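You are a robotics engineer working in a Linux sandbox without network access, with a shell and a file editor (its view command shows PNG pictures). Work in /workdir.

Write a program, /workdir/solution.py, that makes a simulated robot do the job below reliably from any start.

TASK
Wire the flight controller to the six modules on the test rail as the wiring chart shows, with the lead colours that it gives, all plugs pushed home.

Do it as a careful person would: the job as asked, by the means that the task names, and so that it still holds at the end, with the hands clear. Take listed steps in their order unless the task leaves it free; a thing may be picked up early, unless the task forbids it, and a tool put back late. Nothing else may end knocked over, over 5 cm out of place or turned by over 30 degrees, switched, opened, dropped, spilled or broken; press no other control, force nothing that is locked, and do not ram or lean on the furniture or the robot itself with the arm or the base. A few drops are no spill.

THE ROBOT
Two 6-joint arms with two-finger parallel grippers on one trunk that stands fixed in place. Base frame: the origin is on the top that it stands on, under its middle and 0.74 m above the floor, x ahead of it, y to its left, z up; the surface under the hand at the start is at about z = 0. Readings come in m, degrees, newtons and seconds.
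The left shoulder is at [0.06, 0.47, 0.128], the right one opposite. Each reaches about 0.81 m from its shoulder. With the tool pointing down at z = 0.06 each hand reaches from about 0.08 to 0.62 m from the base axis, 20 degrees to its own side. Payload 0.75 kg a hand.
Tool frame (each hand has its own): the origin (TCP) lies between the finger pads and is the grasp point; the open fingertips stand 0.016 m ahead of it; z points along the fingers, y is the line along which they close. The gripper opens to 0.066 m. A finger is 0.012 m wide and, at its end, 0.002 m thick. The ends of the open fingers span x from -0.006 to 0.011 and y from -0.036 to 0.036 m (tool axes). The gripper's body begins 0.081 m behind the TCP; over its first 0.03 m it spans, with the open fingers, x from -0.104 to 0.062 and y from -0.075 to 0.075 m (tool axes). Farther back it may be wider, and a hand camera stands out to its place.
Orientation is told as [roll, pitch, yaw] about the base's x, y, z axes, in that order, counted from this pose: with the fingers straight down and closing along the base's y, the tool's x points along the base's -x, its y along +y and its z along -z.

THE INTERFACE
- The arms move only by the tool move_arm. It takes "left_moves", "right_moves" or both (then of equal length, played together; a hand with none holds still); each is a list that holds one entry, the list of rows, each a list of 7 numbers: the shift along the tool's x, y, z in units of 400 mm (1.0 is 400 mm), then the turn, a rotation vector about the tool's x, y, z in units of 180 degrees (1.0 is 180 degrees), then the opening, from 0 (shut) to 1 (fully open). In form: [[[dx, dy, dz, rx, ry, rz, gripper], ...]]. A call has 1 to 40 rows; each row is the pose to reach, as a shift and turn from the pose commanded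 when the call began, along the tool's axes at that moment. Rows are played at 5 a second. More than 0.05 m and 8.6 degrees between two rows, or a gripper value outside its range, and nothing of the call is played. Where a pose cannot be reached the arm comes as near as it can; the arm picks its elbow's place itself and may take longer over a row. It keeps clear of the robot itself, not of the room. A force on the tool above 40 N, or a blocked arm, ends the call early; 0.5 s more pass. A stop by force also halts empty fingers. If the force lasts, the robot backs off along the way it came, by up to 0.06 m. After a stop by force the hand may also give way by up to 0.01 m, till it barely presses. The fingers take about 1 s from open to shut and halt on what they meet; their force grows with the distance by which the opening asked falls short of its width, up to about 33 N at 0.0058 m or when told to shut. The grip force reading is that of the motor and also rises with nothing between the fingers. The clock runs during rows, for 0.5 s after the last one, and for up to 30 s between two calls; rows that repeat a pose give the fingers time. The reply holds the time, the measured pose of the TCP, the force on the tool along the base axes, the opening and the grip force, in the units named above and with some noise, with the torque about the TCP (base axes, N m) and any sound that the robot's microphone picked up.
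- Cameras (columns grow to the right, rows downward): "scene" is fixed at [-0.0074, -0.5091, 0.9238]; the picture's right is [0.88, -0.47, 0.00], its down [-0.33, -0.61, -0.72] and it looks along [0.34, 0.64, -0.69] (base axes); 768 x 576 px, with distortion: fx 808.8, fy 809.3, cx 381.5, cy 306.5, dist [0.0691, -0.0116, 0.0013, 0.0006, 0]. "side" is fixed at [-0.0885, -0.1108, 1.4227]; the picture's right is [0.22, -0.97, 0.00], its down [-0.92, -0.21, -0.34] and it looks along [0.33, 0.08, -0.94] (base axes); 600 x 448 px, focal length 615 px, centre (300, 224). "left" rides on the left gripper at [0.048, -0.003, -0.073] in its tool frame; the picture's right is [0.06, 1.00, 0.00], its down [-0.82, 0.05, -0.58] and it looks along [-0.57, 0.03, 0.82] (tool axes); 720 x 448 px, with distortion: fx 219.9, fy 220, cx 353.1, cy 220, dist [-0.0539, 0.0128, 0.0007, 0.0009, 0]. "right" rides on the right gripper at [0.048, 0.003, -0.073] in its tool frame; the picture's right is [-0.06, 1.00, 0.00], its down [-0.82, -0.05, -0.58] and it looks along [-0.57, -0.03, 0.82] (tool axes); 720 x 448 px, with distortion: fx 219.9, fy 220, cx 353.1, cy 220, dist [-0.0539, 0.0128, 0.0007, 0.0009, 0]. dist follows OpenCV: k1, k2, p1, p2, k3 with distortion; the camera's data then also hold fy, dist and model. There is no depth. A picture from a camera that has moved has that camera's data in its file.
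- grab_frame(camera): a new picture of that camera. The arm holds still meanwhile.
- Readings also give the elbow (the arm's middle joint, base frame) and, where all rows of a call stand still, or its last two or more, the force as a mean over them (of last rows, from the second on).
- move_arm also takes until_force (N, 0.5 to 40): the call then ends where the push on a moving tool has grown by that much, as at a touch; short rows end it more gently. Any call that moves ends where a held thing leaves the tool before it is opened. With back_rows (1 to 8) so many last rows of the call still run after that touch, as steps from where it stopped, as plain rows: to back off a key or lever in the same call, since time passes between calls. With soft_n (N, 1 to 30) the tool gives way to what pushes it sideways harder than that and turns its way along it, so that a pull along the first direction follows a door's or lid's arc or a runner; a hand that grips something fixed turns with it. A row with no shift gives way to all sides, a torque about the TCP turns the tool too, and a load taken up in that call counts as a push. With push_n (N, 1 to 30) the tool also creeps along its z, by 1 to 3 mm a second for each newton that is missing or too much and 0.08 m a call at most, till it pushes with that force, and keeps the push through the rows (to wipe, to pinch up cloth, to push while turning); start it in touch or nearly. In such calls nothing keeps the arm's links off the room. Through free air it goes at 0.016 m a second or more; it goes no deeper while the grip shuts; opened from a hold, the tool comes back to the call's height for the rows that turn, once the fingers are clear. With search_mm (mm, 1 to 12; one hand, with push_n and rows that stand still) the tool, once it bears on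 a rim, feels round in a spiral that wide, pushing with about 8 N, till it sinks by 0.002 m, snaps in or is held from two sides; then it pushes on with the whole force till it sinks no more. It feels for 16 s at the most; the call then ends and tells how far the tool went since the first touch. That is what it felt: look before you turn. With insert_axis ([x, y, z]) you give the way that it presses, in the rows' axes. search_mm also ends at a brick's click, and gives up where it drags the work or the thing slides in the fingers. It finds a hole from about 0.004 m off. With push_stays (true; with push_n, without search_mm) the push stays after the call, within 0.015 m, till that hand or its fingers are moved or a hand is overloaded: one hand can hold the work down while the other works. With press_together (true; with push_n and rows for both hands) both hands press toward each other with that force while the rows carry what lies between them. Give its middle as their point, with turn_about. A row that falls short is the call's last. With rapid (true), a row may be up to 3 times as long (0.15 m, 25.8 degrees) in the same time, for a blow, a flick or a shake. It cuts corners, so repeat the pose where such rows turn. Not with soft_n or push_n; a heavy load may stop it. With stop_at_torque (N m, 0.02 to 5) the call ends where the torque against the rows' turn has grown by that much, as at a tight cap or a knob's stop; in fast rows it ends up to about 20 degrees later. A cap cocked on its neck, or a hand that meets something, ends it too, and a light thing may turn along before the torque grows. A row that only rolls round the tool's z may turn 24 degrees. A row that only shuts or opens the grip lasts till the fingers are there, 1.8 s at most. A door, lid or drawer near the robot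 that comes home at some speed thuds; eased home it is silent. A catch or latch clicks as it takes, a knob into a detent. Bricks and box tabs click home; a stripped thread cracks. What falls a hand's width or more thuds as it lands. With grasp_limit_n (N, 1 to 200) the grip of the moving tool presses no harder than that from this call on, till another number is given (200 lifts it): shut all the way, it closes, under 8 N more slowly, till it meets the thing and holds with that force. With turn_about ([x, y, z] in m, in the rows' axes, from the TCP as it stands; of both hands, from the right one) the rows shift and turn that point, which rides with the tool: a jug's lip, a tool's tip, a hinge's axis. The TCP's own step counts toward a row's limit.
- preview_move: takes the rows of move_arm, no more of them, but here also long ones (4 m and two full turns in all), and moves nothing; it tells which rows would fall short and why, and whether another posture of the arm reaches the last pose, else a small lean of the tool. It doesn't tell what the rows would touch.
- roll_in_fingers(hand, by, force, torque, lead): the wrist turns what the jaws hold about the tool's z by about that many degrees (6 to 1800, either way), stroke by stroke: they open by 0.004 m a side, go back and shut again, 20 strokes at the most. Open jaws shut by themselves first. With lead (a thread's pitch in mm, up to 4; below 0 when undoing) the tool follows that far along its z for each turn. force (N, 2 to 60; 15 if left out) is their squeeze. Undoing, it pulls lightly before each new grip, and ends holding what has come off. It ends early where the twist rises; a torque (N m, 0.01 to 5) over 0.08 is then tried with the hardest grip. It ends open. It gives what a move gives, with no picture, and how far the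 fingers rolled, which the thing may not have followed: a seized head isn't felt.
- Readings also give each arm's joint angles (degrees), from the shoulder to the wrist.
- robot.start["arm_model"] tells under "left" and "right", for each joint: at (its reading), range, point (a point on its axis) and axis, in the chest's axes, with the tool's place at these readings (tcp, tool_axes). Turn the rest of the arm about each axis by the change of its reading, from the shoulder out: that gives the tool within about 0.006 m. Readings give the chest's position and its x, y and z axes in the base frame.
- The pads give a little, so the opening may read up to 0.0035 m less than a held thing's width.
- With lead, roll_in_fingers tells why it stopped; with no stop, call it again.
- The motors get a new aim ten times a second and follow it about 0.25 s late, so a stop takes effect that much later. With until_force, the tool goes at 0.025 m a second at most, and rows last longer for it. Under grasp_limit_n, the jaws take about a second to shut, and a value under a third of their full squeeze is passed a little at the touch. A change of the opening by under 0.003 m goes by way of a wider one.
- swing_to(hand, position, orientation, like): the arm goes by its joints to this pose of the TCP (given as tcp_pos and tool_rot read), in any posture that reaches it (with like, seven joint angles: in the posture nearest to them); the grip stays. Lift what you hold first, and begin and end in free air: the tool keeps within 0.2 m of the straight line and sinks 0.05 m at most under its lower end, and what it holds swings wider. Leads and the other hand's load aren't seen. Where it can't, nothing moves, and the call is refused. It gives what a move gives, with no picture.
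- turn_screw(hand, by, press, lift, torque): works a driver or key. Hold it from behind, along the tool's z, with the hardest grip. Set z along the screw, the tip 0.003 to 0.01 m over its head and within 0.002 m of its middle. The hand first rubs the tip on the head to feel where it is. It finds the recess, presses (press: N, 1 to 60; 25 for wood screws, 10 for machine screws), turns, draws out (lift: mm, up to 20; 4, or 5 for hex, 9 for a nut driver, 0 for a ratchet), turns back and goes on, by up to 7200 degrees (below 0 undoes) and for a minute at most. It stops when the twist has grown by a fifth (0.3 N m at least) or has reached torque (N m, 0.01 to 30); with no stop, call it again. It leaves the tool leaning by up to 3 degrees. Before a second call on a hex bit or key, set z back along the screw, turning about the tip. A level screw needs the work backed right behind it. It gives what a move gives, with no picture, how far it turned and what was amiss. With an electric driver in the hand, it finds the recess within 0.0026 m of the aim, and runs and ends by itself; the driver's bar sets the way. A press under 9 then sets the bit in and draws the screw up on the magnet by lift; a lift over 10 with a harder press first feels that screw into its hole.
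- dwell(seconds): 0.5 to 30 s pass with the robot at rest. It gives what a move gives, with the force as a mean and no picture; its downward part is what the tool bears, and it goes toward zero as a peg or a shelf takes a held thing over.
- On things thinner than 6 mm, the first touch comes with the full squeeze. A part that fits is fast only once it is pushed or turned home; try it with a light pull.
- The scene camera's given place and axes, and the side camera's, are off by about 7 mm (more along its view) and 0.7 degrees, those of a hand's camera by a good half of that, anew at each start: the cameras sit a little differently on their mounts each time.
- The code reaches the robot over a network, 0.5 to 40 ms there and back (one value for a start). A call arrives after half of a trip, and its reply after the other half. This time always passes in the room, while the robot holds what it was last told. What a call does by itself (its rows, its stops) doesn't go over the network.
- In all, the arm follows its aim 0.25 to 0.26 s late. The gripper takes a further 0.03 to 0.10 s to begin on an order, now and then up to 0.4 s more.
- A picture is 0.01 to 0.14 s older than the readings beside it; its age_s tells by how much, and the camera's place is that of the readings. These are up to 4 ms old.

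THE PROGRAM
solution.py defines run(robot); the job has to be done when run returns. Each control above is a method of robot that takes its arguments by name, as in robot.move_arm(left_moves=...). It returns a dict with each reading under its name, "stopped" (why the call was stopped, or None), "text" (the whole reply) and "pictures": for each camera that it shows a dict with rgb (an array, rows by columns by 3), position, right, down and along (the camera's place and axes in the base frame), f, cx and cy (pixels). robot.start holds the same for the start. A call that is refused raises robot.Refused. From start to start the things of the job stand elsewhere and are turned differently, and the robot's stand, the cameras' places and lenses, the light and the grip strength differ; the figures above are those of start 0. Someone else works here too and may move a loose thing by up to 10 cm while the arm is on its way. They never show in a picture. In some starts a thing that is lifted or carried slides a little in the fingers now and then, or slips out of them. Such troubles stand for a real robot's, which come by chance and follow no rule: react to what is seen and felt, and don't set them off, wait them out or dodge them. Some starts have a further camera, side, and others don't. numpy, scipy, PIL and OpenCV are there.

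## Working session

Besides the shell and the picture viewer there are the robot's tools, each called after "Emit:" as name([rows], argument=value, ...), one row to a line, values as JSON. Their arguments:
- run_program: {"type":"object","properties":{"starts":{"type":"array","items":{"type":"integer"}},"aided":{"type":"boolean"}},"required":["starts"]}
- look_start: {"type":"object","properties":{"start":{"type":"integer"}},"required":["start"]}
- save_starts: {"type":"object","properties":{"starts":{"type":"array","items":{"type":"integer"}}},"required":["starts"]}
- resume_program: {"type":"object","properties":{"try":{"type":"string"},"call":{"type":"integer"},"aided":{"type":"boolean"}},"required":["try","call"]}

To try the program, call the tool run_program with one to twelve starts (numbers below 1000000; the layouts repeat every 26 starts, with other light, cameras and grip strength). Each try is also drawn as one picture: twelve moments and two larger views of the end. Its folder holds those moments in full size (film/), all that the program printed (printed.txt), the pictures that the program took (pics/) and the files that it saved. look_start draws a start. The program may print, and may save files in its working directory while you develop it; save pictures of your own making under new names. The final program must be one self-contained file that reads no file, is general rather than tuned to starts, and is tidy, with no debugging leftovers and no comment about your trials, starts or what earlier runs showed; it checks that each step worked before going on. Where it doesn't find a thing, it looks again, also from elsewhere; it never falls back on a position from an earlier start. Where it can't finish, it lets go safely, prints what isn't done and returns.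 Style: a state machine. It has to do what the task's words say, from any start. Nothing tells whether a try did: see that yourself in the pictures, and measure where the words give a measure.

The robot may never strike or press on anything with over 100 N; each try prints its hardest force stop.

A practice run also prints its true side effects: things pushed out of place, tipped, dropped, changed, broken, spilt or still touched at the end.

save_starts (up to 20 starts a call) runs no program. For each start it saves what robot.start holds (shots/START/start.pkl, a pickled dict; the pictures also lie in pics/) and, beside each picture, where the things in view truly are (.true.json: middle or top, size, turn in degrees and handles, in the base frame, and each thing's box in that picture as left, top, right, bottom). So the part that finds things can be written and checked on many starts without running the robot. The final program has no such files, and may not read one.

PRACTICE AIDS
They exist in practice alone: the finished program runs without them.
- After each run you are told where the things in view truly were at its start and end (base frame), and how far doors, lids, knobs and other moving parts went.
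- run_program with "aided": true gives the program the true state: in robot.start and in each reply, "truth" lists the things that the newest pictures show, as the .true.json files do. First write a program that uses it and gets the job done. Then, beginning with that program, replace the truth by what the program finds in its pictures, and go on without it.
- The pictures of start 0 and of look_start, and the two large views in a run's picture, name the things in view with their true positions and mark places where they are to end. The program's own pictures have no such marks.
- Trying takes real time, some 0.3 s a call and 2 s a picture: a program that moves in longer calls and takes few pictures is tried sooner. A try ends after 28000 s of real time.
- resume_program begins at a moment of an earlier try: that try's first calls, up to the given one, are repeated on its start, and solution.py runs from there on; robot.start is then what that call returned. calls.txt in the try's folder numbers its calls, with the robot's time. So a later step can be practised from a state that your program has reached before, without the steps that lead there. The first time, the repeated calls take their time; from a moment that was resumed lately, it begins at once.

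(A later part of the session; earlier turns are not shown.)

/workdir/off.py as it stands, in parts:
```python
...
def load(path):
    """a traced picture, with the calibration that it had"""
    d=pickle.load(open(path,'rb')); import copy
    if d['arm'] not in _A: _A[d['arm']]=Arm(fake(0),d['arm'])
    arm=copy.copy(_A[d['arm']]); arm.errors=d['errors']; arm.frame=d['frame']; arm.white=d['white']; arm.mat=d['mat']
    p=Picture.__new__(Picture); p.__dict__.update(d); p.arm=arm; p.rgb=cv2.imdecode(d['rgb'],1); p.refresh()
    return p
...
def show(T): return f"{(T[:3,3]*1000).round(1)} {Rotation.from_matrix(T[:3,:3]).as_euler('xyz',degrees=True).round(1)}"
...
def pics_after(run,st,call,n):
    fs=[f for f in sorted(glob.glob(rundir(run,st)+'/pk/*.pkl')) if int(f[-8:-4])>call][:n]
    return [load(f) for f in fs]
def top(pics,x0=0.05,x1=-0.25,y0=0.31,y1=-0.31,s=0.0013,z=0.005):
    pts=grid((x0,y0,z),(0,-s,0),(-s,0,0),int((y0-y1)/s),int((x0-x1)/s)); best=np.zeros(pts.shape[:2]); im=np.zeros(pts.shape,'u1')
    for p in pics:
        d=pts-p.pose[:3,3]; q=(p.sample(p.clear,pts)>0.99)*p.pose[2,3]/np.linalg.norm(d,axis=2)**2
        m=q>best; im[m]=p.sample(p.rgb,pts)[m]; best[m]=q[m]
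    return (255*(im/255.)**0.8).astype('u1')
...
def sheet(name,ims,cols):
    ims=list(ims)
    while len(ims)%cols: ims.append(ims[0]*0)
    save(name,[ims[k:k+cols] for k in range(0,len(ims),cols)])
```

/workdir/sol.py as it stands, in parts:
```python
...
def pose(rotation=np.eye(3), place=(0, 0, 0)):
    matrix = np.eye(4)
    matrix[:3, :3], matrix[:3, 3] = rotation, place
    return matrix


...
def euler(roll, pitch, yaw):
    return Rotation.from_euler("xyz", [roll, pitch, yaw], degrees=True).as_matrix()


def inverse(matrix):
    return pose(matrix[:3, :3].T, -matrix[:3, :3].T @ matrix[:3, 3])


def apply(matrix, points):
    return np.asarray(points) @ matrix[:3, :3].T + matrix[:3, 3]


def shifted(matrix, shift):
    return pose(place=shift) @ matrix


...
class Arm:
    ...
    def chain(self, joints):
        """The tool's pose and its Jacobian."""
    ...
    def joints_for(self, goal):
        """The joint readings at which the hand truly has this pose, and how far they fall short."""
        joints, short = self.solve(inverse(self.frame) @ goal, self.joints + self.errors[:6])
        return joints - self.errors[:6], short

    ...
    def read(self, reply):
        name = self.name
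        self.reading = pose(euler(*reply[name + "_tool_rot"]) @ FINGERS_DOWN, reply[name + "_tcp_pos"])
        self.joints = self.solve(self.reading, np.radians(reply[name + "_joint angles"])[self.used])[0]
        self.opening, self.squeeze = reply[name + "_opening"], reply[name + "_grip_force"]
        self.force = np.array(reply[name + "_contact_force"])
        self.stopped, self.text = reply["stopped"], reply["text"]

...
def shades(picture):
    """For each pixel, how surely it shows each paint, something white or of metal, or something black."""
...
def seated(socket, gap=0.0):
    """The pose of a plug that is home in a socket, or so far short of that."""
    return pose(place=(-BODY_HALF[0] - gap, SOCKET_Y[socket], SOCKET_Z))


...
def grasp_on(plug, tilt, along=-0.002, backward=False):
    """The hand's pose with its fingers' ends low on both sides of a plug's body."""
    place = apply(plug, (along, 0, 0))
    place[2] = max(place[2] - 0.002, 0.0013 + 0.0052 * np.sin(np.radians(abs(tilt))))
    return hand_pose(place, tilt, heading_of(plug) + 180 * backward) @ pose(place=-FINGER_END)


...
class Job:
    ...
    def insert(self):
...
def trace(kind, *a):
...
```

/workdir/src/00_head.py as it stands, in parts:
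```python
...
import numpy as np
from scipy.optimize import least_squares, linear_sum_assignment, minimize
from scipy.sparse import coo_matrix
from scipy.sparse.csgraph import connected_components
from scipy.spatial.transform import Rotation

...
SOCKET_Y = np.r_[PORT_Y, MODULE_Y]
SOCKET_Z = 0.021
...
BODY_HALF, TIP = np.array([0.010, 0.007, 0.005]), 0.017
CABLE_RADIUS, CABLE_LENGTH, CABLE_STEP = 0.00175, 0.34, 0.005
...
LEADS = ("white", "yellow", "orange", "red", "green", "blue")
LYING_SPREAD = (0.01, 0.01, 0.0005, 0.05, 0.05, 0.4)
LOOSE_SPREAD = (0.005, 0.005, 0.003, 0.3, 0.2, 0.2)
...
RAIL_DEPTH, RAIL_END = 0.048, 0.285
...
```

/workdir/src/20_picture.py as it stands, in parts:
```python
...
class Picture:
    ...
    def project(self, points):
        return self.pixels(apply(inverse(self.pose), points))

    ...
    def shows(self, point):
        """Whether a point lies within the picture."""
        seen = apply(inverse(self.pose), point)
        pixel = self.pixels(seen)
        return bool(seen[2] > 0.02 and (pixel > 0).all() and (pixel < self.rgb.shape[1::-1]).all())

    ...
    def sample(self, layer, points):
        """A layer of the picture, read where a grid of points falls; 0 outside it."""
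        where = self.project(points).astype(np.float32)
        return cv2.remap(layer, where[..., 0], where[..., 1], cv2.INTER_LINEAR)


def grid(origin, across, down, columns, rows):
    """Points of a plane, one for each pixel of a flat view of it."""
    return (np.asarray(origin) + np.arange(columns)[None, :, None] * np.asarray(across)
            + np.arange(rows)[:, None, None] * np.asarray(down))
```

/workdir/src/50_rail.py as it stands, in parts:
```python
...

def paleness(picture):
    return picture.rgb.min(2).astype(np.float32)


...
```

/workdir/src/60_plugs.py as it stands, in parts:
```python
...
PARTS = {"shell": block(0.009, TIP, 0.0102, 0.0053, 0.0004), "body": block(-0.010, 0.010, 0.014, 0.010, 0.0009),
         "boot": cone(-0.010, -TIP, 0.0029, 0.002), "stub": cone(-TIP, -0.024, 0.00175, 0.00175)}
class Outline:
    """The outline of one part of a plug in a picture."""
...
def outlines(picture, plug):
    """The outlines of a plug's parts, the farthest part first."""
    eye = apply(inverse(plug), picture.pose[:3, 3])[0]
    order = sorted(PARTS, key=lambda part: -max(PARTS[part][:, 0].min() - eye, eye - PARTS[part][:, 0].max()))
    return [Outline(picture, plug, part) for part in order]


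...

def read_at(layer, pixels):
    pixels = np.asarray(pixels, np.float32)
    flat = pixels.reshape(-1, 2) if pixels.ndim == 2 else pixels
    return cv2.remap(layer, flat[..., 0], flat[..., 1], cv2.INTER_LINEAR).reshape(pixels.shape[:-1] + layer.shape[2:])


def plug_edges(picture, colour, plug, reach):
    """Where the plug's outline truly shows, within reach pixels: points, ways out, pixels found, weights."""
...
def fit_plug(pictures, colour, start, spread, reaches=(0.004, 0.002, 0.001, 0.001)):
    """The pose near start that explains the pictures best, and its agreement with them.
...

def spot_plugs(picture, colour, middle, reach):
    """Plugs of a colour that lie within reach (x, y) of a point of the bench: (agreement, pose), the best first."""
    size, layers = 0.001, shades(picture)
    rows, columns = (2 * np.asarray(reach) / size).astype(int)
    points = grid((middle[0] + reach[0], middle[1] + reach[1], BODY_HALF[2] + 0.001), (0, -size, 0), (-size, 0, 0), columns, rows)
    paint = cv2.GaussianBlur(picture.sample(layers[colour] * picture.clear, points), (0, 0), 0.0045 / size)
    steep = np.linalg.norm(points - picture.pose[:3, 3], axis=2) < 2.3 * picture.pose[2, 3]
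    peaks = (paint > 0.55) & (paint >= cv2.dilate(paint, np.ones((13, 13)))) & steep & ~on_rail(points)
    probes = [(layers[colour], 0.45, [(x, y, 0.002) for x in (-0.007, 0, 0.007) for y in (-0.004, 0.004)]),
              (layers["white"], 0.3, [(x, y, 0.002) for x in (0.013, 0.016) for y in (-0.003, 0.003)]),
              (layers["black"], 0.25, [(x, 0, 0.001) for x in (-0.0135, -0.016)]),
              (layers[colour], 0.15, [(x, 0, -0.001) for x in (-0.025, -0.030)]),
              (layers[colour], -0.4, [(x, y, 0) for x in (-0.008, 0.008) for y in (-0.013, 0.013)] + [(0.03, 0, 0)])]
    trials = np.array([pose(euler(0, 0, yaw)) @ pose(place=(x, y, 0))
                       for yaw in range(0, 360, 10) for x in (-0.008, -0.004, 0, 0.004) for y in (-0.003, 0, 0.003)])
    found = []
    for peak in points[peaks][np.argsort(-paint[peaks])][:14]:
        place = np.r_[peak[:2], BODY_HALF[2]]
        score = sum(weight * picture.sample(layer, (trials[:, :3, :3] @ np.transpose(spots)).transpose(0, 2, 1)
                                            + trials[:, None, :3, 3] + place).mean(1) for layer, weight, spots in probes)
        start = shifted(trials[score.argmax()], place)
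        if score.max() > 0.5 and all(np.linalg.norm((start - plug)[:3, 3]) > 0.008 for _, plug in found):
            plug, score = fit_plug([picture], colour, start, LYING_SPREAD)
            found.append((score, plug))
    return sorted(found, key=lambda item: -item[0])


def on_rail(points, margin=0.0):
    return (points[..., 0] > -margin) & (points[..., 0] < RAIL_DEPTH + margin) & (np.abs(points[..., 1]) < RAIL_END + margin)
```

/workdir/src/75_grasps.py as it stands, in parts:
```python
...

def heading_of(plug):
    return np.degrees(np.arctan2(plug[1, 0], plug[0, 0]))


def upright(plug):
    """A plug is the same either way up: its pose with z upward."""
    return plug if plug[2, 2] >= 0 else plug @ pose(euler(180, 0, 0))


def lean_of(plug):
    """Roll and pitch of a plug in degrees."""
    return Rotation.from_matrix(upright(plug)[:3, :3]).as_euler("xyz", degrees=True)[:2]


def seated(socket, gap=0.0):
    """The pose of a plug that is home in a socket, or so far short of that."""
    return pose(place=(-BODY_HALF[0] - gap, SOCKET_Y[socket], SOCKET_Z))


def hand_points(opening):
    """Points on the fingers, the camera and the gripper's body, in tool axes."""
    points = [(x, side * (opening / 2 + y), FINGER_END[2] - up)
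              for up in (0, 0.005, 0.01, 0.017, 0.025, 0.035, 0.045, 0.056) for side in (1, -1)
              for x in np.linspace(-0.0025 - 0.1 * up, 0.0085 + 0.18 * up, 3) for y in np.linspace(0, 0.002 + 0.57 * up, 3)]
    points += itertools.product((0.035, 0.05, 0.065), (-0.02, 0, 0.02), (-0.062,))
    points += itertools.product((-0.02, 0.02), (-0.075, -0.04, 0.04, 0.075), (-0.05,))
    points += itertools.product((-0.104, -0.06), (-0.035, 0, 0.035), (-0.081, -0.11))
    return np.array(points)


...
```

View /workdir/tmp/a.png

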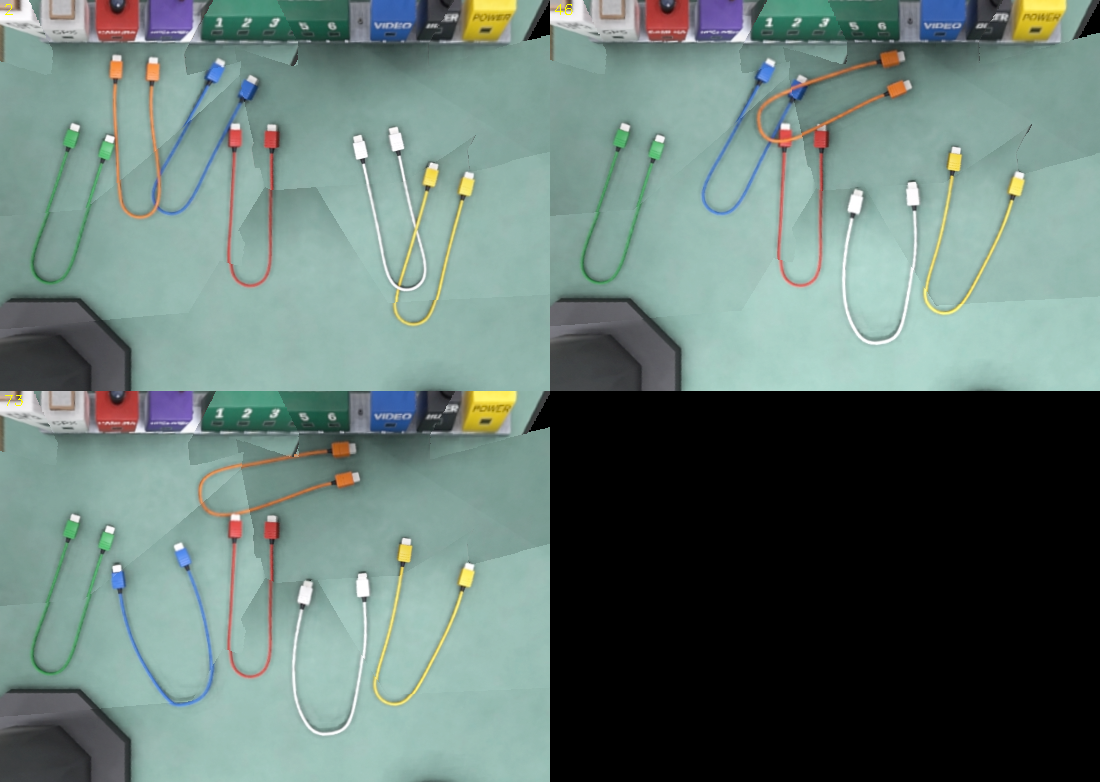

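View /workdir/tmp/b.png

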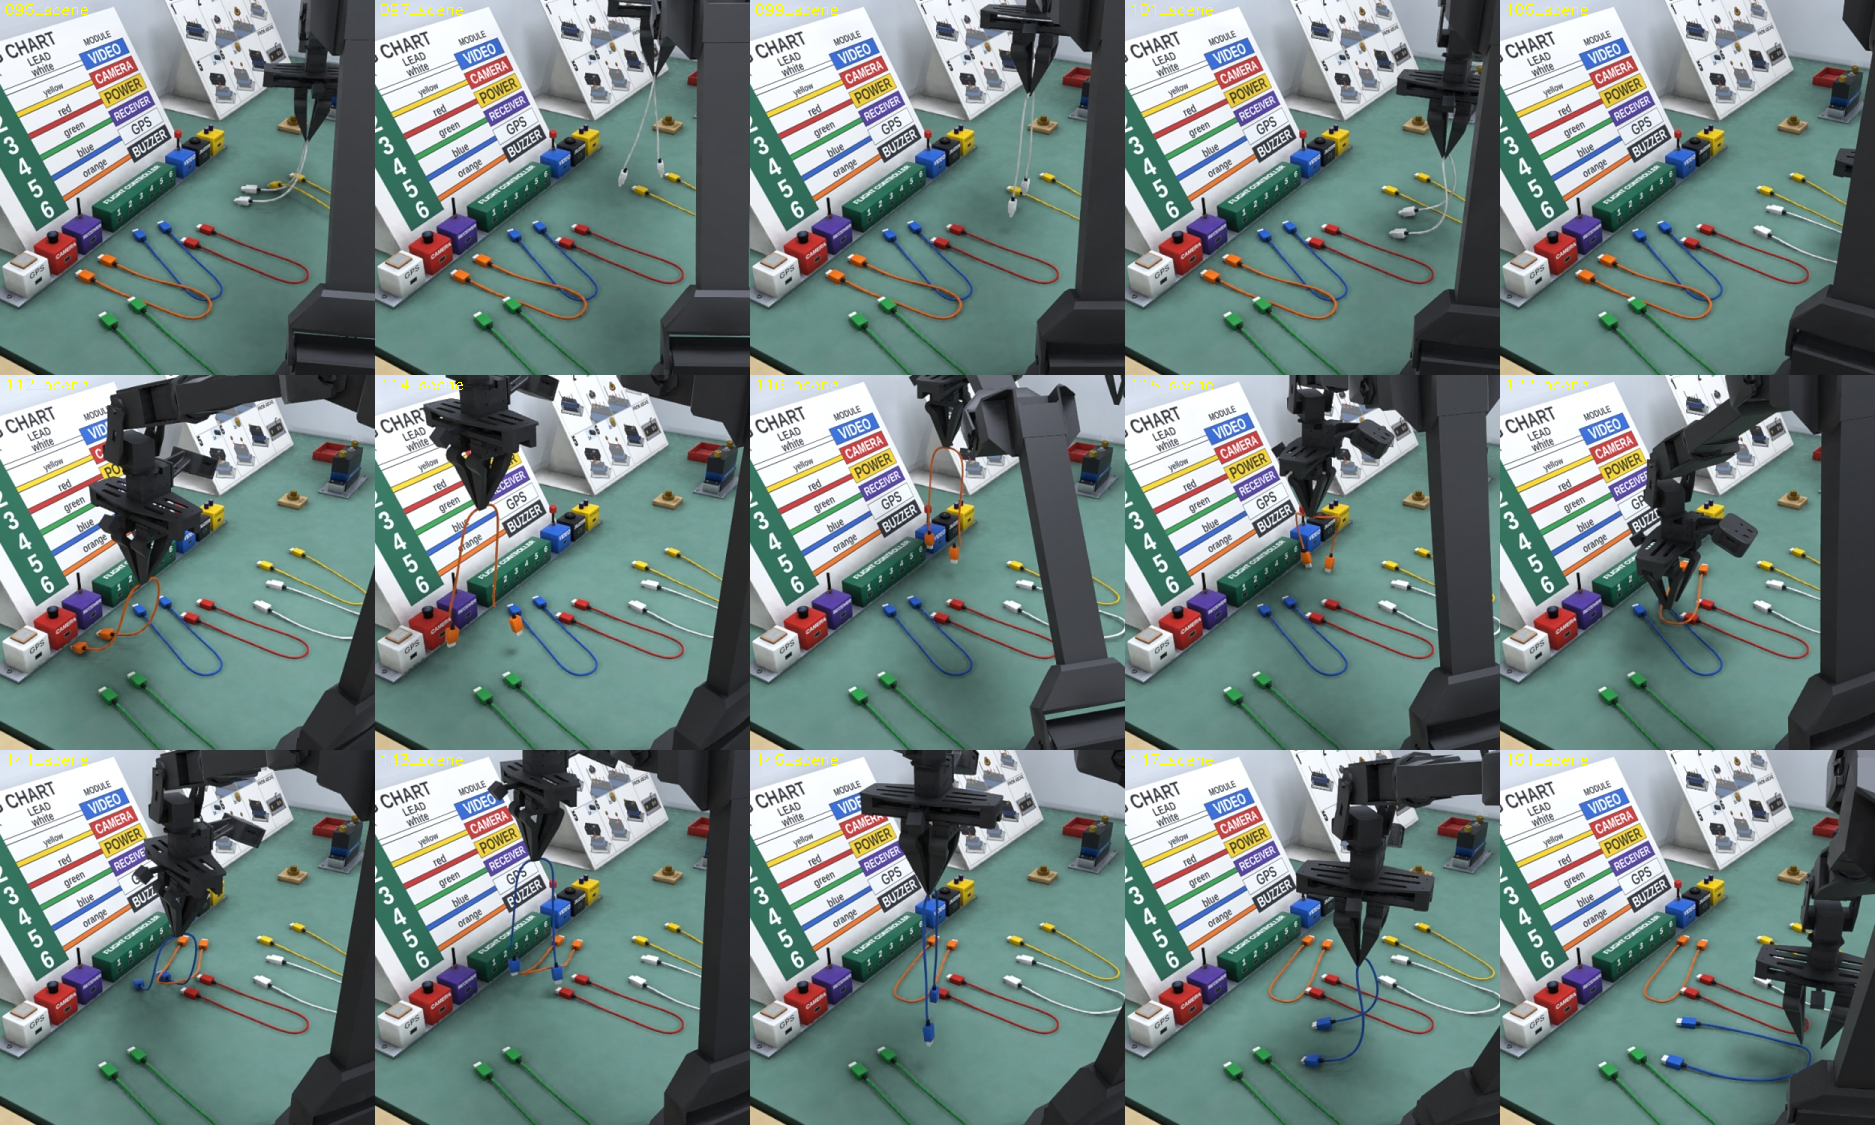

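```bash
cd /workdir && cat > tmp/t_reach.py <<'E'
import sys; sys.path.insert(0,'/workdir')
from off import *
p0=pics_after(14,11,62,1)[0]; arm=p0.arm; arm.joints=p0.joints
print(arm.points.round(3), arm.axes.round(2), show(arm.tool_at_zero))
print(apply(inverse(arm.tool_at_zero),arm.points).round(3))
for e in (2,20,30,40,45,50,60,90,120,140,150,160):
    T=arm.chain(np.radians([0,0,e,0,0,0]))[0]; w=apply(T,apply(inverse(arm.tool_at_zero),arm.points[4])); print(e,np.linalg.norm(w-arm.points[1]).round(4),end='; ')
print()
for s in (5,9,10,11,6):
  for t in (0,10,20,30):
    g=grasp_on(seated(s),t); j,sh=arm.joints_for(g); print(s,t,np.degrees(j).round(),round(sh,3))
for st in range(26):
    d=json.load(open(f'shots/{st}/pics/000_scene.true.json')) if (json:=__import__('json')) else 0
    print(st,[ (t['name'][:14],t['centre']) for t in d['things'] if 'signal' not in t['name']][:3], len(d['things']))
E
python3 tmp/t_reach.py; grep -h "^# rail\|^# controller\|^# colours" runs/014_*/log.txt; grep -c "pop" runs/014_*/log.txt
```

```text
[[0.06  0.47  0.08 ]
 [0.06  0.47  0.128]
 [0.03  0.481 0.432]
 [0.214 0.416 0.476]
 [0.306 0.383 0.498]
 [0.305 0.384 0.394]] [[ 0.    0.   -1.  ]
 [ 0.33  0.94  0.  ]
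 [ 0.33  0.94  0.  ]
 [-0.92  0.32 -0.22]
 [ 0.33  0.94  0.  ]
 [ 0.01 -0.    1.  ]] [304.  384.3 298.8] [ 179.7   -0.6 -180. ]
[[ 0.242  0.085  0.222]
 [ 0.242  0.085  0.174]
 [ 0.275  0.097 -0.13 ]
 [ 0.092  0.032 -0.177]
 [-0.    -0.    -0.2  ]
 [-0.    -0.    -0.095]]
2 0.6039; 20 0.6041; 30 0.5978; 40 0.5869; 45 0.5798; 50 0.5715; 60 0.5518; 90 0.4683; 120 0.3529; 140 0.262; 150 0.2134; 160 0.1632; 
5 0 [40. 43. 60.  0. 79. 38.] 0.0
5 10 [43. 37. 72. -7. 67. 44.] 0.0
5 20 [ 46.  33.  81. -18.  56.  53.] 0.0
5 30 [ 49.  30.  89. -33.  47.  67.] 0.0
9 0 [45. 57. 35.  0. 92. 43.] 0.0
9 10 [48. 48. 52. -8. 76. 47.] 0.0
9 20 [ 51.  42.  64. -17.  64.  55.] 0.0
9 30 [ 54.  39.  73. -30.  56.  67.] 0.0
10 0 [ 49.  70.   7.   0. 105.  46.] 0.028
10 10 [51. 70.  9. -8. 98. 48.] 0.039
10 20 [ 54.  54.  41. -17.  76.  55.] 0.0
10 30 [ 57.  49.  54. -28.  65.  65.] 0.0
11 0 [ 52.  70.   6.   0. 104.  49.] 0.066
11 10 [54. 70. 10. -8. 96. 51.] 0.046
11 20 [ 57.  63.  19. -16.  86.  55.] 0.054
11 30 [ 60.  70.   8. -26.  87.  57.] 0.067
6 0 [  4.  20. 101.   0.  62.   2.] 0.0
6 10 [  5.  14. 111.  -1.  48.   3.] 0.0
6 20 [  5.  10. 120.  -4.  34.   6.] 0.0
6 30 [  6.   7. 128. -11.  19.  14.] 0.0
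0 [] 16
1 [] 16
2 [] 16
3 [] 16
4 [] 16
5 [] 16
6 [] 16
7 [] 16
8 [] 16
9 [] 16
10 [] 16
11 [] 16
12 [] 16
13 [] 16
14 [] 16
15 [] 16
16 [] 16
17 [] 16
18 [] 16
19 [] 16
20 [] 16
21 [] 16
22 [] 16
23 [] 16
24 [] 16
25 [] 16
# controller 0.845273494720459 [ 0.48252046  0.19620257 -0.003     ]
# rail left 47 sightings 46 good rms [0.65 0.47] frame [ 0.4816  0.1927  0.0002 -0.0003 -0.0004  0.0004]
# colours [1.0044643 0.992163  1.0029325] (-0.07293892+0.020842344j)
# controller 0.7021201848983765 [ 0.4867219   0.19135984 -0.005     ]
# rail right 25 sightings 25 good rms [0.48 0.26] frame [ 0.4793  0.1856  0.0019  0.0054  0.0039 -0.0121]
# colours [0.9230769 1.0044297 1.0707965] (-0.078810066+0.021797528j)
# controller 0.8419921398162842 [ 0.47454726  0.19096236 -0.009     ]
# rail left 43 sightings 40 good rms [0.37 0.36] frame [ 0.4724  0.1916 -0.0064  0.0011  0.0148 -0.0009]
# colours [1.0051546 0.9934102 1.       ] (-0.07177669+0.026034148j)
# controller 0.6797964572906494 [ 0.4863579   0.18636275 -0.008     ]
# rail right 24 sightings 22 good rms [0.22 0.3 ] frame [ 0.4833  0.1849  0.0005  0.0008 -0.     -0.0133]
# colours [1.0101596 1.0044053 0.9846449] (-0.07059261+0.02573154j)
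# controller 0.8199860453605652 [0.48146412 0.19926405 0.008     ]
# rail left 44 sightings 44 good rms [0.21 0.24] frame [ 0.4833  0.1995  0.0073 -0.0044 -0.0146  0.0134]
# colours [1.021875   0.99509805 0.9827586 ] (-0.077510625+0.025829019j)
# controller 0.6328870058059692 [ 0.46028944  0.1658459  -0.001     ]
# controller 0.6083040833473206 [ 0.46072478  0.16727884 -0.001     ]
runs/014_start11/log.txt:3
runs/014_start15/log.txt:0
runs/014_start20/log.txt:0
```

```bash
cd /workdir && python3 - <<'E'
import re
s=open('src/60_plugs.py').read()
s=s[:s.index('def spot_plugs')].rstrip()+'\n'
s=s.replace('''    """The outlines of a plug's parts, the farthest part first."""
    eye = apply(inverse(plug), picture.pose[:3, 3])[0]
    order = sorted(PARTS, key=lambda part: -max(PARTS[part][:, 0].min() - eye, eye - PARTS[part][:, 0].max()))
    return [Outline(picture, plug, part) for part in order]
''','''    """The outlines of a plug's parts, the farthest part first. A shell that is in the rail has none."""
    eye = apply(inverse(plug), picture.pose[:3, 3])[0]
    order = sorted(PARTS, key=lambda part: -max(PARTS[part][:, 0].min() - eye, eye - PARTS[part][:, 0].max()))
    sunk = on_rail(apply(plug, (TIP - 0.003, 0, 0)))
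    return [Outline(picture, plug, part) for part in order if not (sunk and part == "shell")]
''')
s=s.replace('''def read_at(layer, pixels):
    pixels = np.asarray(pixels, np.float32)
    flat = pixels.reshape(-1, 2) if pixels.ndim == 2 else pixels
    return cv2.remap(layer, flat[..., 0], flat[..., 1], cv2.INTER_LINEAR).reshape(pixels.shape[:-1] + layer.shape[2:])


''','')
s+='''

def heading_of(plug):
    return np.degrees(np.arctan2(plug[1, 0], plug[0, 0]))


def upright(plug):
    """A plug is the same either way up: its pose with z upward."""
    return plug if plug[2, 2] >= 0 else plug @ pose(euler(180, 0, 0))


def roll_of(plug):
    return np.degrees(np.arctan2(upright(plug)[2, 1], upright(plug)[2, 2]))


def boot_of(plug):
    return apply(plug, (-TIP, 0, 0))


def seated(socket, gap=0.0):
    """The pose of a plug that is home in a socket, or so far short of that."""
    return pose(place=(-BODY_HALF[0] - gap, SOCKET_Y[socket], SOCKET_Z))
'''
open('src/60_plugs.py','w').write(s)

s=open('src/20_picture.py').read()
s=s.replace('''        where = self.project(points).astype(np.float32)
        return cv2.remap(layer, where[..., 0], where[..., 1], cv2.INTER_LINEAR)
''','''        return read_at(layer, self.project(points))


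def read_at(layer, pixels):
    """A layer's values at a list or a grid of pixels; 0 outside it."""
    pixels = np.asarray(pixels, np.float32)
    return cv2.remap(layer, pixels[..., 0], pixels[..., 1], cv2.INTER_LINEAR).reshape(pixels.shape[:-1] + layer.shape[2:])
''')
open('src/20_picture.py','w').write(s)

s=open('src/50_rail.py').read()
s=s.replace('''def paleness(picture):''','''def on_rail(points, margin=0.0):
    return (points[..., 0] > -margin) & (points[..., 0] < RAIL_DEPTH + margin) & (np.abs(points[..., 1]) < RAIL_END + margin)


def paleness(picture):''')
open('src/50_rail.py','w').write(s)

s=open('src/75_grasps.py').read()
s=s[:s.index('def heading_of')]+s[s.index('def hand_points'):]
open('src/75_grasps.py','w').write(s)
E
cat > src/62_cables.py <<'E'


# --------------------------------------------------------------------------- the leads on the bench

class Plan:
    """The bench from above, put together from pictures: a layer for each lead's colour and one for black."""

    def __init__(self, pictures, middle, reach):
        self.pictures, self.corner = pictures, np.add(middle[:2], reach)
        rows, columns = (np.asarray(reach) / (2 * PLAN_STEP)).astype(int)
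        points = grid((*(self.corner - 1.5 * PLAN_STEP), PLAN_Z), (0, -4 * PLAN_STEP, 0), (-4 * PLAN_STEP, 0, 0), columns, rows)

        def fine(layer):
            return cv2.resize(layer.astype(np.float32), None, fx=4, fy=4)

        names, total = (*LEADS, "black"), 1e-30
        layers = np.zeros((len(names), 4 * rows, 4 * columns), np.float32)
        for picture in pictures:
            where = fine(picture.project(points))
            weight = (read_at(picture.clear, where) > 0.99) * fine(sharpness(picture, points) ** 12)
            total = total + weight
            for layer, name in zip(layers, names):
                layer += weight * read_at(shades(picture)[name], where)
        self.layers = dict(zip(names, layers / total * fine(~on_rail(points, 0.008))))

    def at(self, layer, points):
        return read_at(layer, ((self.corner - np.asarray(points)[..., :2]) / PLAN_STEP)[..., ::-1])

    def best_views(self, point):
        clear = [picture for picture in self.pictures
                 if picture.shows(point) and picture.sample(picture.clear, point[None]) > 0.99]
        return sorted(clear, key=lambda picture: -sharpness(picture, point))[:2]

    def plugs(self, colour, taken=(), front=np.inf):
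        """The plugs of a colour that lie before x = front, but for those at the taken places; the surest first."""
        paint = cv2.GaussianBlur(self.layers[colour], (0, 0), 0.0045 / PLAN_STEP)
        peaks = (paint > 0.5) & (paint >= cv2.dilate(paint, np.ones((13, 13))))
        places = (self.corner - PLAN_STEP * np.argwhere(peaks))[np.argsort(-paint[peaks])]
        probes = [(colour, 0.45, [(x, y, 0) for x in (-0.007, 0, 0.007) for y in (-0.004, 0.004)]),
                  ("white", 0.3, [(x, y, 0) for x in (0.013, 0.016) for y in (-0.003, 0.003)]),
                  ("black", 0.25, [(x, 0, 0) for x in (-0.0135, -0.016)]),
                  (colour, 0.15, [(x, 0, 0) for x in (-0.025, -0.030)]),
                  (colour, -0.4, [(x, y, 0) for x in (-0.008, 0.008) for y in (-0.013, 0.013)] + [(0.03, 0, 0)])]
        trials = np.array([pose(euler(0, 0, yaw)) @ pose(place=(x, y, 0))
                           for yaw in range(0, 360, 10) for x in (-0.008, -0.004, 0, 0.004) for y in (-0.007, -0.003, 0, 0.003, 0.007)])
        starts = []
        for place in places[places[:, 0] < front][:40]:
            place = np.r_[place, BODY_HALF[2]]
            scores = sum(weight * self.at(self.layers[name], (trials[:, :3, :3] @ np.transpose(spots)).transpose(0, 2, 1)
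                                          + trials[:, None, :3, 3] + place).mean(1) for name, weight, spots in probes)
            for _ in range(2):
                best = scores.argmax()
                starts.append((scores[best], shifted(trials[best], place)))
                scores[np.linalg.norm(trials[:, :3, 3] - trials[best, :3, 3], axis=1) < 0.012] = 0
        found, taken = [], list(taken)
        for likeness, start in sorted(starts, key=lambda item: -item[0])[:8]:
            if likeness > 0.45 and all(np.linalg.norm(start[:3, 3] - place) > 0.009 for place in taken):
                views = self.best_views(start[:3, 3])
                plug, score = fit_plug(views, colour, start, LYING_SPREAD)
                if 0.3 < score < 0.8:
                    plug, score = fit_plug(views, colour, plug, LOOSE_SPREAD)
                if score > 0.45 and all(np.linalg.norm(plug[:3, 3] - place) > 0.009 for place in taken):
                    found.append((score, upright(plug))), taken.append(plug[:3, 3])
        trace("note", "plugs", colour, *[f"{show(plug)} {score:.2f};" for score, plug in found])  #dev
        return [plug for _, plug in sorted(found, key=lambda item: -item[0])]

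    def follow(self, colour, plug):
        """The likeliest course of the cable from a plug on, a point for each step, and how plainly it shows."""
        layer = cv2.GaussianBlur(self.layers[colour], (0, 0), 0.001 / PLAN_STEP)
        turns = np.radians([-40, -25, -14, -6, 0, 6, 14, 25, 40])
        courses, headings, scores = np.array([[boot_of(plug)[:2]]]), np.radians([heading_of(plug) + 180]), np.zeros(1)
        for _ in range(round(CABLE_LENGTH / CABLE_STEP)):
            angles = headings[:, None] + turns
            steps = CABLE_STEP * np.stack([np.cos(angles), np.sin(angles)], -1)
            ends = courses[:, -1, None] + steps
            gain = sum(np.minimum(self.at(layer, ends - share * steps), 0.7) for share in (0, 0.5)) / 1.4
            totals = (scores[:, None] + gain - 0.8 * turns ** 2).ravel()
            order = np.argsort(-totals)
            cells = np.c_[ends.reshape(-1, 2) / 0.0015, angles.ravel() / 0.15].round().astype(int) @ [1000003, 1009, 1]
            best = order[np.sort(np.unique(cells[order], return_index=True)[1])[:150]]
            courses = np.concatenate([courses[best // len(turns)], ends.reshape(-1, 1, 2)[best]], 1)
            headings, scores = angles.ravel()[best], totals[best]
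        return courses[0], scores[0] / len(courses[0])


def sharpness(picture, points):
    """How finely a picture shows the bench at these points; 1 from 0.25 m straight above."""
    return picture.pose[2, 3] / ((points - picture.pose[:3, 3]) ** 2).sum(-1) / 4


def plug_points(plug):
    return apply(plug, [(x, y, 0) for x in (-0.009, -0.003, 0.003, 0.009, 0.015) for y in (-0.005, 0, 0.005)])[:, :2]


def distances(these, those):
    """For each of these points the distance to the nearest of those."""
    return cdist(these[..., :2], those[..., :2]).min(1, initial=1.0)


class Lead:
    """What a plan tells of one lead. Its course runs from its first end, which is a loose one if any is in sight."""

    def __init__(self, plan, colour, sockets, home, front):
        self.colour, self.sockets = colour, sorted(sockets, key=lambda socket: -SOCKET_Y[socket])
        self.open = [socket for socket in self.sockets if socket not in home]
        self.plugs = plan.plugs(colour, [seated(socket)[:3, 3] for socket in home], front)[:len(self.open)] if self.open else []
        self.ends = self.plugs + [seated(socket) for socket in sockets if socket in home]
        self.course, self.plainness, self.under = np.zeros((0, 2)), 0.0, []
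        for first, end in enumerate(self.ends):
            course, plainness = plan.follow(colour, end)
            if len(self.ends) == 2:
                misses = distances(course[-12:], boot_of(self.ends[1 - first])[None])
                course, plainness = course[:len(course) - 11 + misses.argmin()], plainness - min(0.4, 6 * misses.min())
            if plainness > self.plainness:
                self.course, self.plainness = course[::-1] if first else course, plainness
        self.points = np.concatenate([self.course, *map(plug_points, self.ends)])

    def showing_at(self, plan, other):
        """How plainly its cable shows where it meets another lead: little if it runs under that. None if they don't meet."""
        line = np.concatenate(np.linspace(self.course[:-1], self.course[1:], 5, endpoint=False, axis=1))
        near = distances(line, other.points) < 0.0045
        if not near.any():
            return None
        across = np.gradient(line, axis=0)[:, None, ::-1] * [1, -1] * np.linspace(-2, 2, 7)[:, None]
        ridge = plan.at(plan.layers[self.colour], line[:, None] + across).max(1)
        return float(ridge[near].min() / max(np.median(ridge), 0.1))

    def left_first(self):
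        """Whether its first end is the left one when both point at the rail and the cable has no curl."""
        steps = np.diff(self.course, axis=0)
        first, last = map(heading_of, self.ends)
        angles = np.unwrap(np.r_[first + 180, np.degrees(np.arctan2(steps[:, 1], steps[:, 0])), last], period=360)
        return angles[-1] - angles[0] + first - last > 0


def find_leads(plan, wiring, home, front):
    """The six leads, each with the list of those that it lies under."""
    leads = [Lead(plan, colour, sockets, home, front) for colour, sockets in wiring.items()]
    for pair in itertools.combinations([lead for lead in leads if len(lead.course)], 2):
        showing = [pair[0].showing_at(plan, pair[1]), pair[1].showing_at(plan, pair[0])]
        if showing != [None, None]:  #dev
            trace("note", "meet", pair[0].colour, pair[1].colour, [value and round(value, 2) for value in showing])  #dev
        if showing != [None, None] and not all(value and value > 0.75 for value in showing):
            lower = int(np.argmin([0.5 if value is None else value for value in showing]))
            pair[lower].under.append(pair[1 - lower])
    return leads
E
sed -i 's/^from scipy.spatial.transform import Rotation/from scipy.spatial.distance import cdist\nfrom scipy.spatial.transform import Rotation/; s/^CABLE_RADIUS, CABLE_LENGTH, CABLE_STEP = .*/&\nPLAN_STEP, PLAN_Z = 0.001, 0.004/; s/least_squares, linear_sum_assignment, minimize/least_squares, linear_sum_assignment/' src/00_head.py
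python3 build.py lib
cat >> off.py <<'E'
WIRING=dict(white=(0,9),yellow=(1,7),red=(2,11),green=(3,8),blue=(4,6),orange=(5,10))
def draw_leads(im,leads,x0=0.05,y0=0.33,s=0.0012):
    im=np.ascontiguousarray(im)
    px=lambda p: np.round((np.array([x0,y0])-np.asarray(p)[...,:2])[...,::-1]/s*16).astype('i4')
    for L in leads:
        for q in L.course: cv2.circle(im,px(q).tolist(),12,(0,0,0),-1,cv2.LINE_AA,4)
        for e in L.ends: cv2.polylines(im,[px(apply(e,[(-.01,-.007,0),(.01,-.007,0),(.02,0,0),(.01,.007,0),(-.01,.007,0)]))],True,(255,0,255),1,cv2.LINE_AA,4)
    return im
E
cat > tmp/t_leads.py <<'E'
import sys; sys.path.insert(0,'/workdir')
from off import *
ims=[]
for run,st,c in [(15,11,2),(15,11,29),(15,11,56),(15,11,85),(16,11,46),(16,11,73)]:
    P=pics_after(run,st,c,5); t=time.time()
    for p in P: shades(p)
    t1=time.time(); M=Plan(P,(-0.16,0),(0.29,0.36)); t2=time.time()
    leads=find_leads(M,WIRING,{},0.0); print(run,c,t1-t,t2-t1,time.time()-t2,[(L.colour,round(L.plainness,2),len(L.course),L.left_first() if len(L.ends)==2 else None,[u.colour for u in L.under]) for L in leads])
    ims.append(draw_leads(top(P,x1=-0.42,y0=0.33,y1=-0.33,s=0.0012),leads))
sheet('a',ims,3)
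E
python3 tmp/t_leads.py | sed 's/np.float64//g; s/np.//g'
```

```text
plugs white [-119.3 -144.8    4.9] [-5.   0.4 12.2] 0.97; [-129.1 -101.7    5. ] [ 1.8  0.4 12.4] 0.97;
plugs yellow [-173.8 -228.4    3.9] [ -0.4   1.1 -15. ] 0.88; [-161.8 -186.3    4.5] [ -2.4   0.6 -13.8] 0.91;
plugs red [-116.4    4.2    4.6] [ 1.1  1.3 -1.3] 0.84; [-115.    48.5    4.4] [-1.  -0.  -1.9] 0.89;
plugs green [-128.6  202.7    4.5] [ -1.2   0.7 -17.5] 0.89; [-114.9  244.5    4.5] [ -0.2   0.8 -17.6] 0.90;
plugs blue [-37.5  73.2   4.6] [  1.1   0.5 -27.8] 0.92; [-57.5  33.6   4.5] [ -1.1   0.5 -27.4] 0.90;
plugs orange [-33.2 191.1   4.8] [ 0.4  0.3 -3.4] 0.91; [-36.  147.3   4.9] [ 0.2  0.7 -4.1] 0.90;
meet white yellow [0.03, 0.0]
meet red blue [None, 0.94]
meet green orange [None, 1.1]
meet blue orange [0.0, 0.67]
15 2 0.7678861618041992 0.4479079246520996 3.3692314624786377 [('white', (0.93), 69, False_, []), ('yellow', (0.8), 69, True_, ['white']), ('red', (0.53), 69, True_, ['blue']), ('green', (0.97), 69, True_, ['orange']), ('blue', (0.88), 69, True_, ['orange']), ('orange', (0.92), 69, True_, [])]
plugs white [-129.3 -101.9    5. ] [ 1.6 -0.2 12.7] 0.97; [-119.6 -145.     5. ] [-5.  -0.1 12.2] 0.97; [-21.8 353.6   5. ] [  -1.8    1.2 -169.8] 0.54;
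plugs yellow [-173.7 -228.5    4.1] [ -0.6   1.  -14.9] 0.89; [-161.9 -186.3    4.7] [ -2.    0.3 -14.2] 0.93;
plugs red [-116.8    4.3    4.2] [ 0.1  1.2 -0.7] 0.90; [-115.3   48.3    4.3] [-1.2 -0.5 -2.1] 0.89;
plugs green [-115.   244.3    4.5] [ -0.1   1.5 -16.9] 0.93; [-131.3  202.5    4.4] [ -0.9   0.9 -19.8] 0.91;
plugs blue [-37.6  73.1   4.6] [  0.6   0.3 -27.9] 0.92; [-57.8  33.5   4.3] [ -1.    0.5 -27.4] 0.91;
plugs orange [-146.9  180.     4.8] [ -2.    0.5 -10.3] 0.90; [-149.   144.5    4.8] [0.2 0.1 1.1] 0.88;
meet white yellow [0.01, 0.0]
meet red blue [None, 0.91]
meet blue orange [0.0, 0.58]
15 29 0.8015687465667725 0.4610593318939209 3.405428171157837 [('white', (0.93), 69, True_, []), ('yellow', (0.82), 69, True_, ['white']), ('red', (0.57), 69, False_, ['blue']), ('green', (0.96), 69, True_, []), ('blue', (0.86), 69, True_, ['orange']), ('orange', (0.9), 69, True_, [])]
plugs white [-119.4 -144.9    4.8] [-4.6  0.3 12.2] 0.96; [-129.1 -101.7    4.9] [ 0.9  0.5 12.4] 0.97; [-24.2 354.1   5.1] [  -1.6    1.6 -168.9] 0.52;
plugs yellow [-161.8 -186.3    4.3] [ -1.    2.5 -14.9] 0.92; [-173.9 -228.8    3.6] [  0.1   0.5 -14.8] 0.89;
plugs red [-116.5    4.5    4.5] [ 1.2  1.8 -0.9] 0.88; [-148.1   57.4    4.5] [-0.1  0.2 -3.1] 0.82;
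plugs green [-131.   202.7    4.6] [  0.1   1.  -19.8] 0.91; [-115.   244.6    4.6] [ -0.5   0.7 -17.8] 0.90;
plugs blue [-120.4   65.6    3.5] [-4.  -0.3 -0.7] 0.71; [-121.6   81.5    3.5] [ 1.5 -2.9  0.9] 0.71;
plugs orange [-234.9  101.     5.3] [ -2.8   0.9 -13.7] 0.81; [-165.1  178.1    4.8] [-1.6 -0.9 -5.1] 0.89;
meet white yellow [0.01, 0.0]
meet red blue [None, 0.74]
meet blue orange [0.01, None]
15 56 0.7117948532104492 0.5227954387664795 3.522493600845337 [('white', (0.92), 69, True_, []), ('yellow', (0.81), 69, True_, ['white']), ('red', (0.59), 69, False_, ['blue']), ('green', (0.97), 69, False_, []), ('blue', (0.86), 69, True_, ['orange']), ('orange', (0.84), 69, True_, [])]
plugs white [-144.  -134.4    5. ] [ -1.8  -0.2 -19.8] 0.97; [-128.1  -98.     5. ] [  0.8   0.1 -11.8] 0.96; [-20.8 353.9   5. ] [  -2.5    0.6 -169.8] 0.53;
plugs yellow [-240.9 -183.5    4.2] [ -1.3   1.5 -49.7] 0.84; [-237.  -124.3    4. ] [ -4.8   2.  -68.9] 0.74;
plugs red [-116.4    4.2    4.7] [ 1.5  1.7 -1.1] 0.87; [-147.8   56.9    4.6] [-1.9  0.3 -2. ] 0.87;
plugs green [-131.   202.9    4.4] [ -0.8   0.8 -19.8] 0.90; [-114.7  244.6    4.7] [ -0.9   0.7 -17.7] 0.91;
plugs blue [-120.6   65.8    3.7] [-0.2  0.7 -1.3] 0.72; [-121.9   81.6    3.5] [-1.1  0.4 -0.3] 0.72;
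plugs orange [-234.7  100.9    5.4] [ -3.2   0.5 -13.4] 0.83; [-165.3  178.3    4.6] [-1.  -0.6 -5.4] 0.87;
meet white yellow [0.02, 0.0]
meet blue orange [0.0, None]
15 85 0.6942043304443359 0.4094276428222656 3.6087448596954346 [('white', (0.93), 69, False_, []), ('yellow', (0.76), 69, False_, ['white']), ('red', (0.56), 69, True_, []), ('green', (0.95), 69, True_, []), ('blue', (0.87), 69, True_, ['orange']), ('orange', (0.84), 69, True_, [])]
plugs white [-194.7  -35.8    5. ] [  0.1  -0.9 -14. ] 0.92; [-185.7 -105.3    5. ] [ 1.  -0.2  4.4] 0.95; [ -5.7 351.2   5. ] [  -0.     1.1 -162.8] 0.52; [-18.1 354.5   5.3] [  -0.6    2.3 -166.1] 0.51;
plugs yellow [-143.3 -154.5    4.5] [-0.1 -0.8 -8.8] 0.92; [-173.7 -228.4    3.9] [ -0.7   0.9 -15.8] 0.86;
plugs red [-116.6    5.     3.8] [ 5.2  3.3 -0.4] 0.80; [-115.    48.6    4.7] [-7.4 -0.8 -1.8] 0.80;
plugs green [-128.7  202.6    4.9] [ -0.3   0.5 -17.9] 0.91; [-114.9  244.3    4.8] [ -0.3   0.5 -17.6] 0.91;
plugs blue [-37.6  73.2   4.7] [  1.2   0.5 -27.7] 0.92; [-57.5  34.    4.3] [ -0.6   0.8 -27.5] 0.70;
plugs orange [-20.4 -77.6   4.7] [  0.3  -0.3 -77.7] 0.91; [-57.  -85.9   4.7] [  0.7  -1.  -67.6] 0.93;
meet red blue [None, 0.85]
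meet red orange [None, 0.98]
meet blue orange [0.0, 0.0]
16 46 0.7171621322631836 0.3879530429840088 3.3679561614990234 [('white', (0.93), 69, False_, []), ('yellow', (0.72), 69, True_, []), ('red', (0.54), 69, False_, ['blue', 'orange']), ('green', (0.96), 69, True_, []), ('blue', (0.93), 69, True_, []), ('orange', (0.87), 69, False_, ['blue'])]
plugs white [-194.9  -35.5    4.9] [  0.6  -1.  -13.8] 0.93; [-186. -105.    5.] [1.5 0.  4.7] 0.94;
plugs yellow [-143.5 -154.8    4.9] [-2.4  0.2 -8.6] 0.92; [-173.7 -228.5    4. ] [ -0.5   0.5 -15.7] 0.86;
plugs red [-116.7    4.4    4.3] [ 0.   0.9 -1.1] 0.90; [-115.2   48.3    4.3] [-0.8 -0.5 -2.1] 0.90;
plugs green [-128.8  202.7    4.5] [ -0.5   0.6 -17.8] 0.91; [-115.   244.4    4.7] [ -0.8   0.8 -17.5] 0.90;
plugs blue [-149.1  111.1    4.8] [-1.5 -1.1 22. ] 0.91; [-175.8  188.5    4.7] [ 0.3 -0.9  7. ] 0.92;
plugs orange [-20.1 -79.    4.9] [  0.2   0.2 -83.8] 0.92; [-56.3 -83.3   4.8] [  0.9  -0.6 -76.4] 0.93;
meet red orange [None, 0.5]
16 73 0.6652169227600098 0.4286811351776123 3.324756383895874 [('white', (0.93), 69, False_, []), ('yellow', (0.72), 69, True_, []), ('red', (0.54), 69, True_, []), ('green', (0.96), 69, False_, []), ('blue', (0.93), 69, True_, []), ('orange', (0.86), 69, False_, ['red'])]
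```

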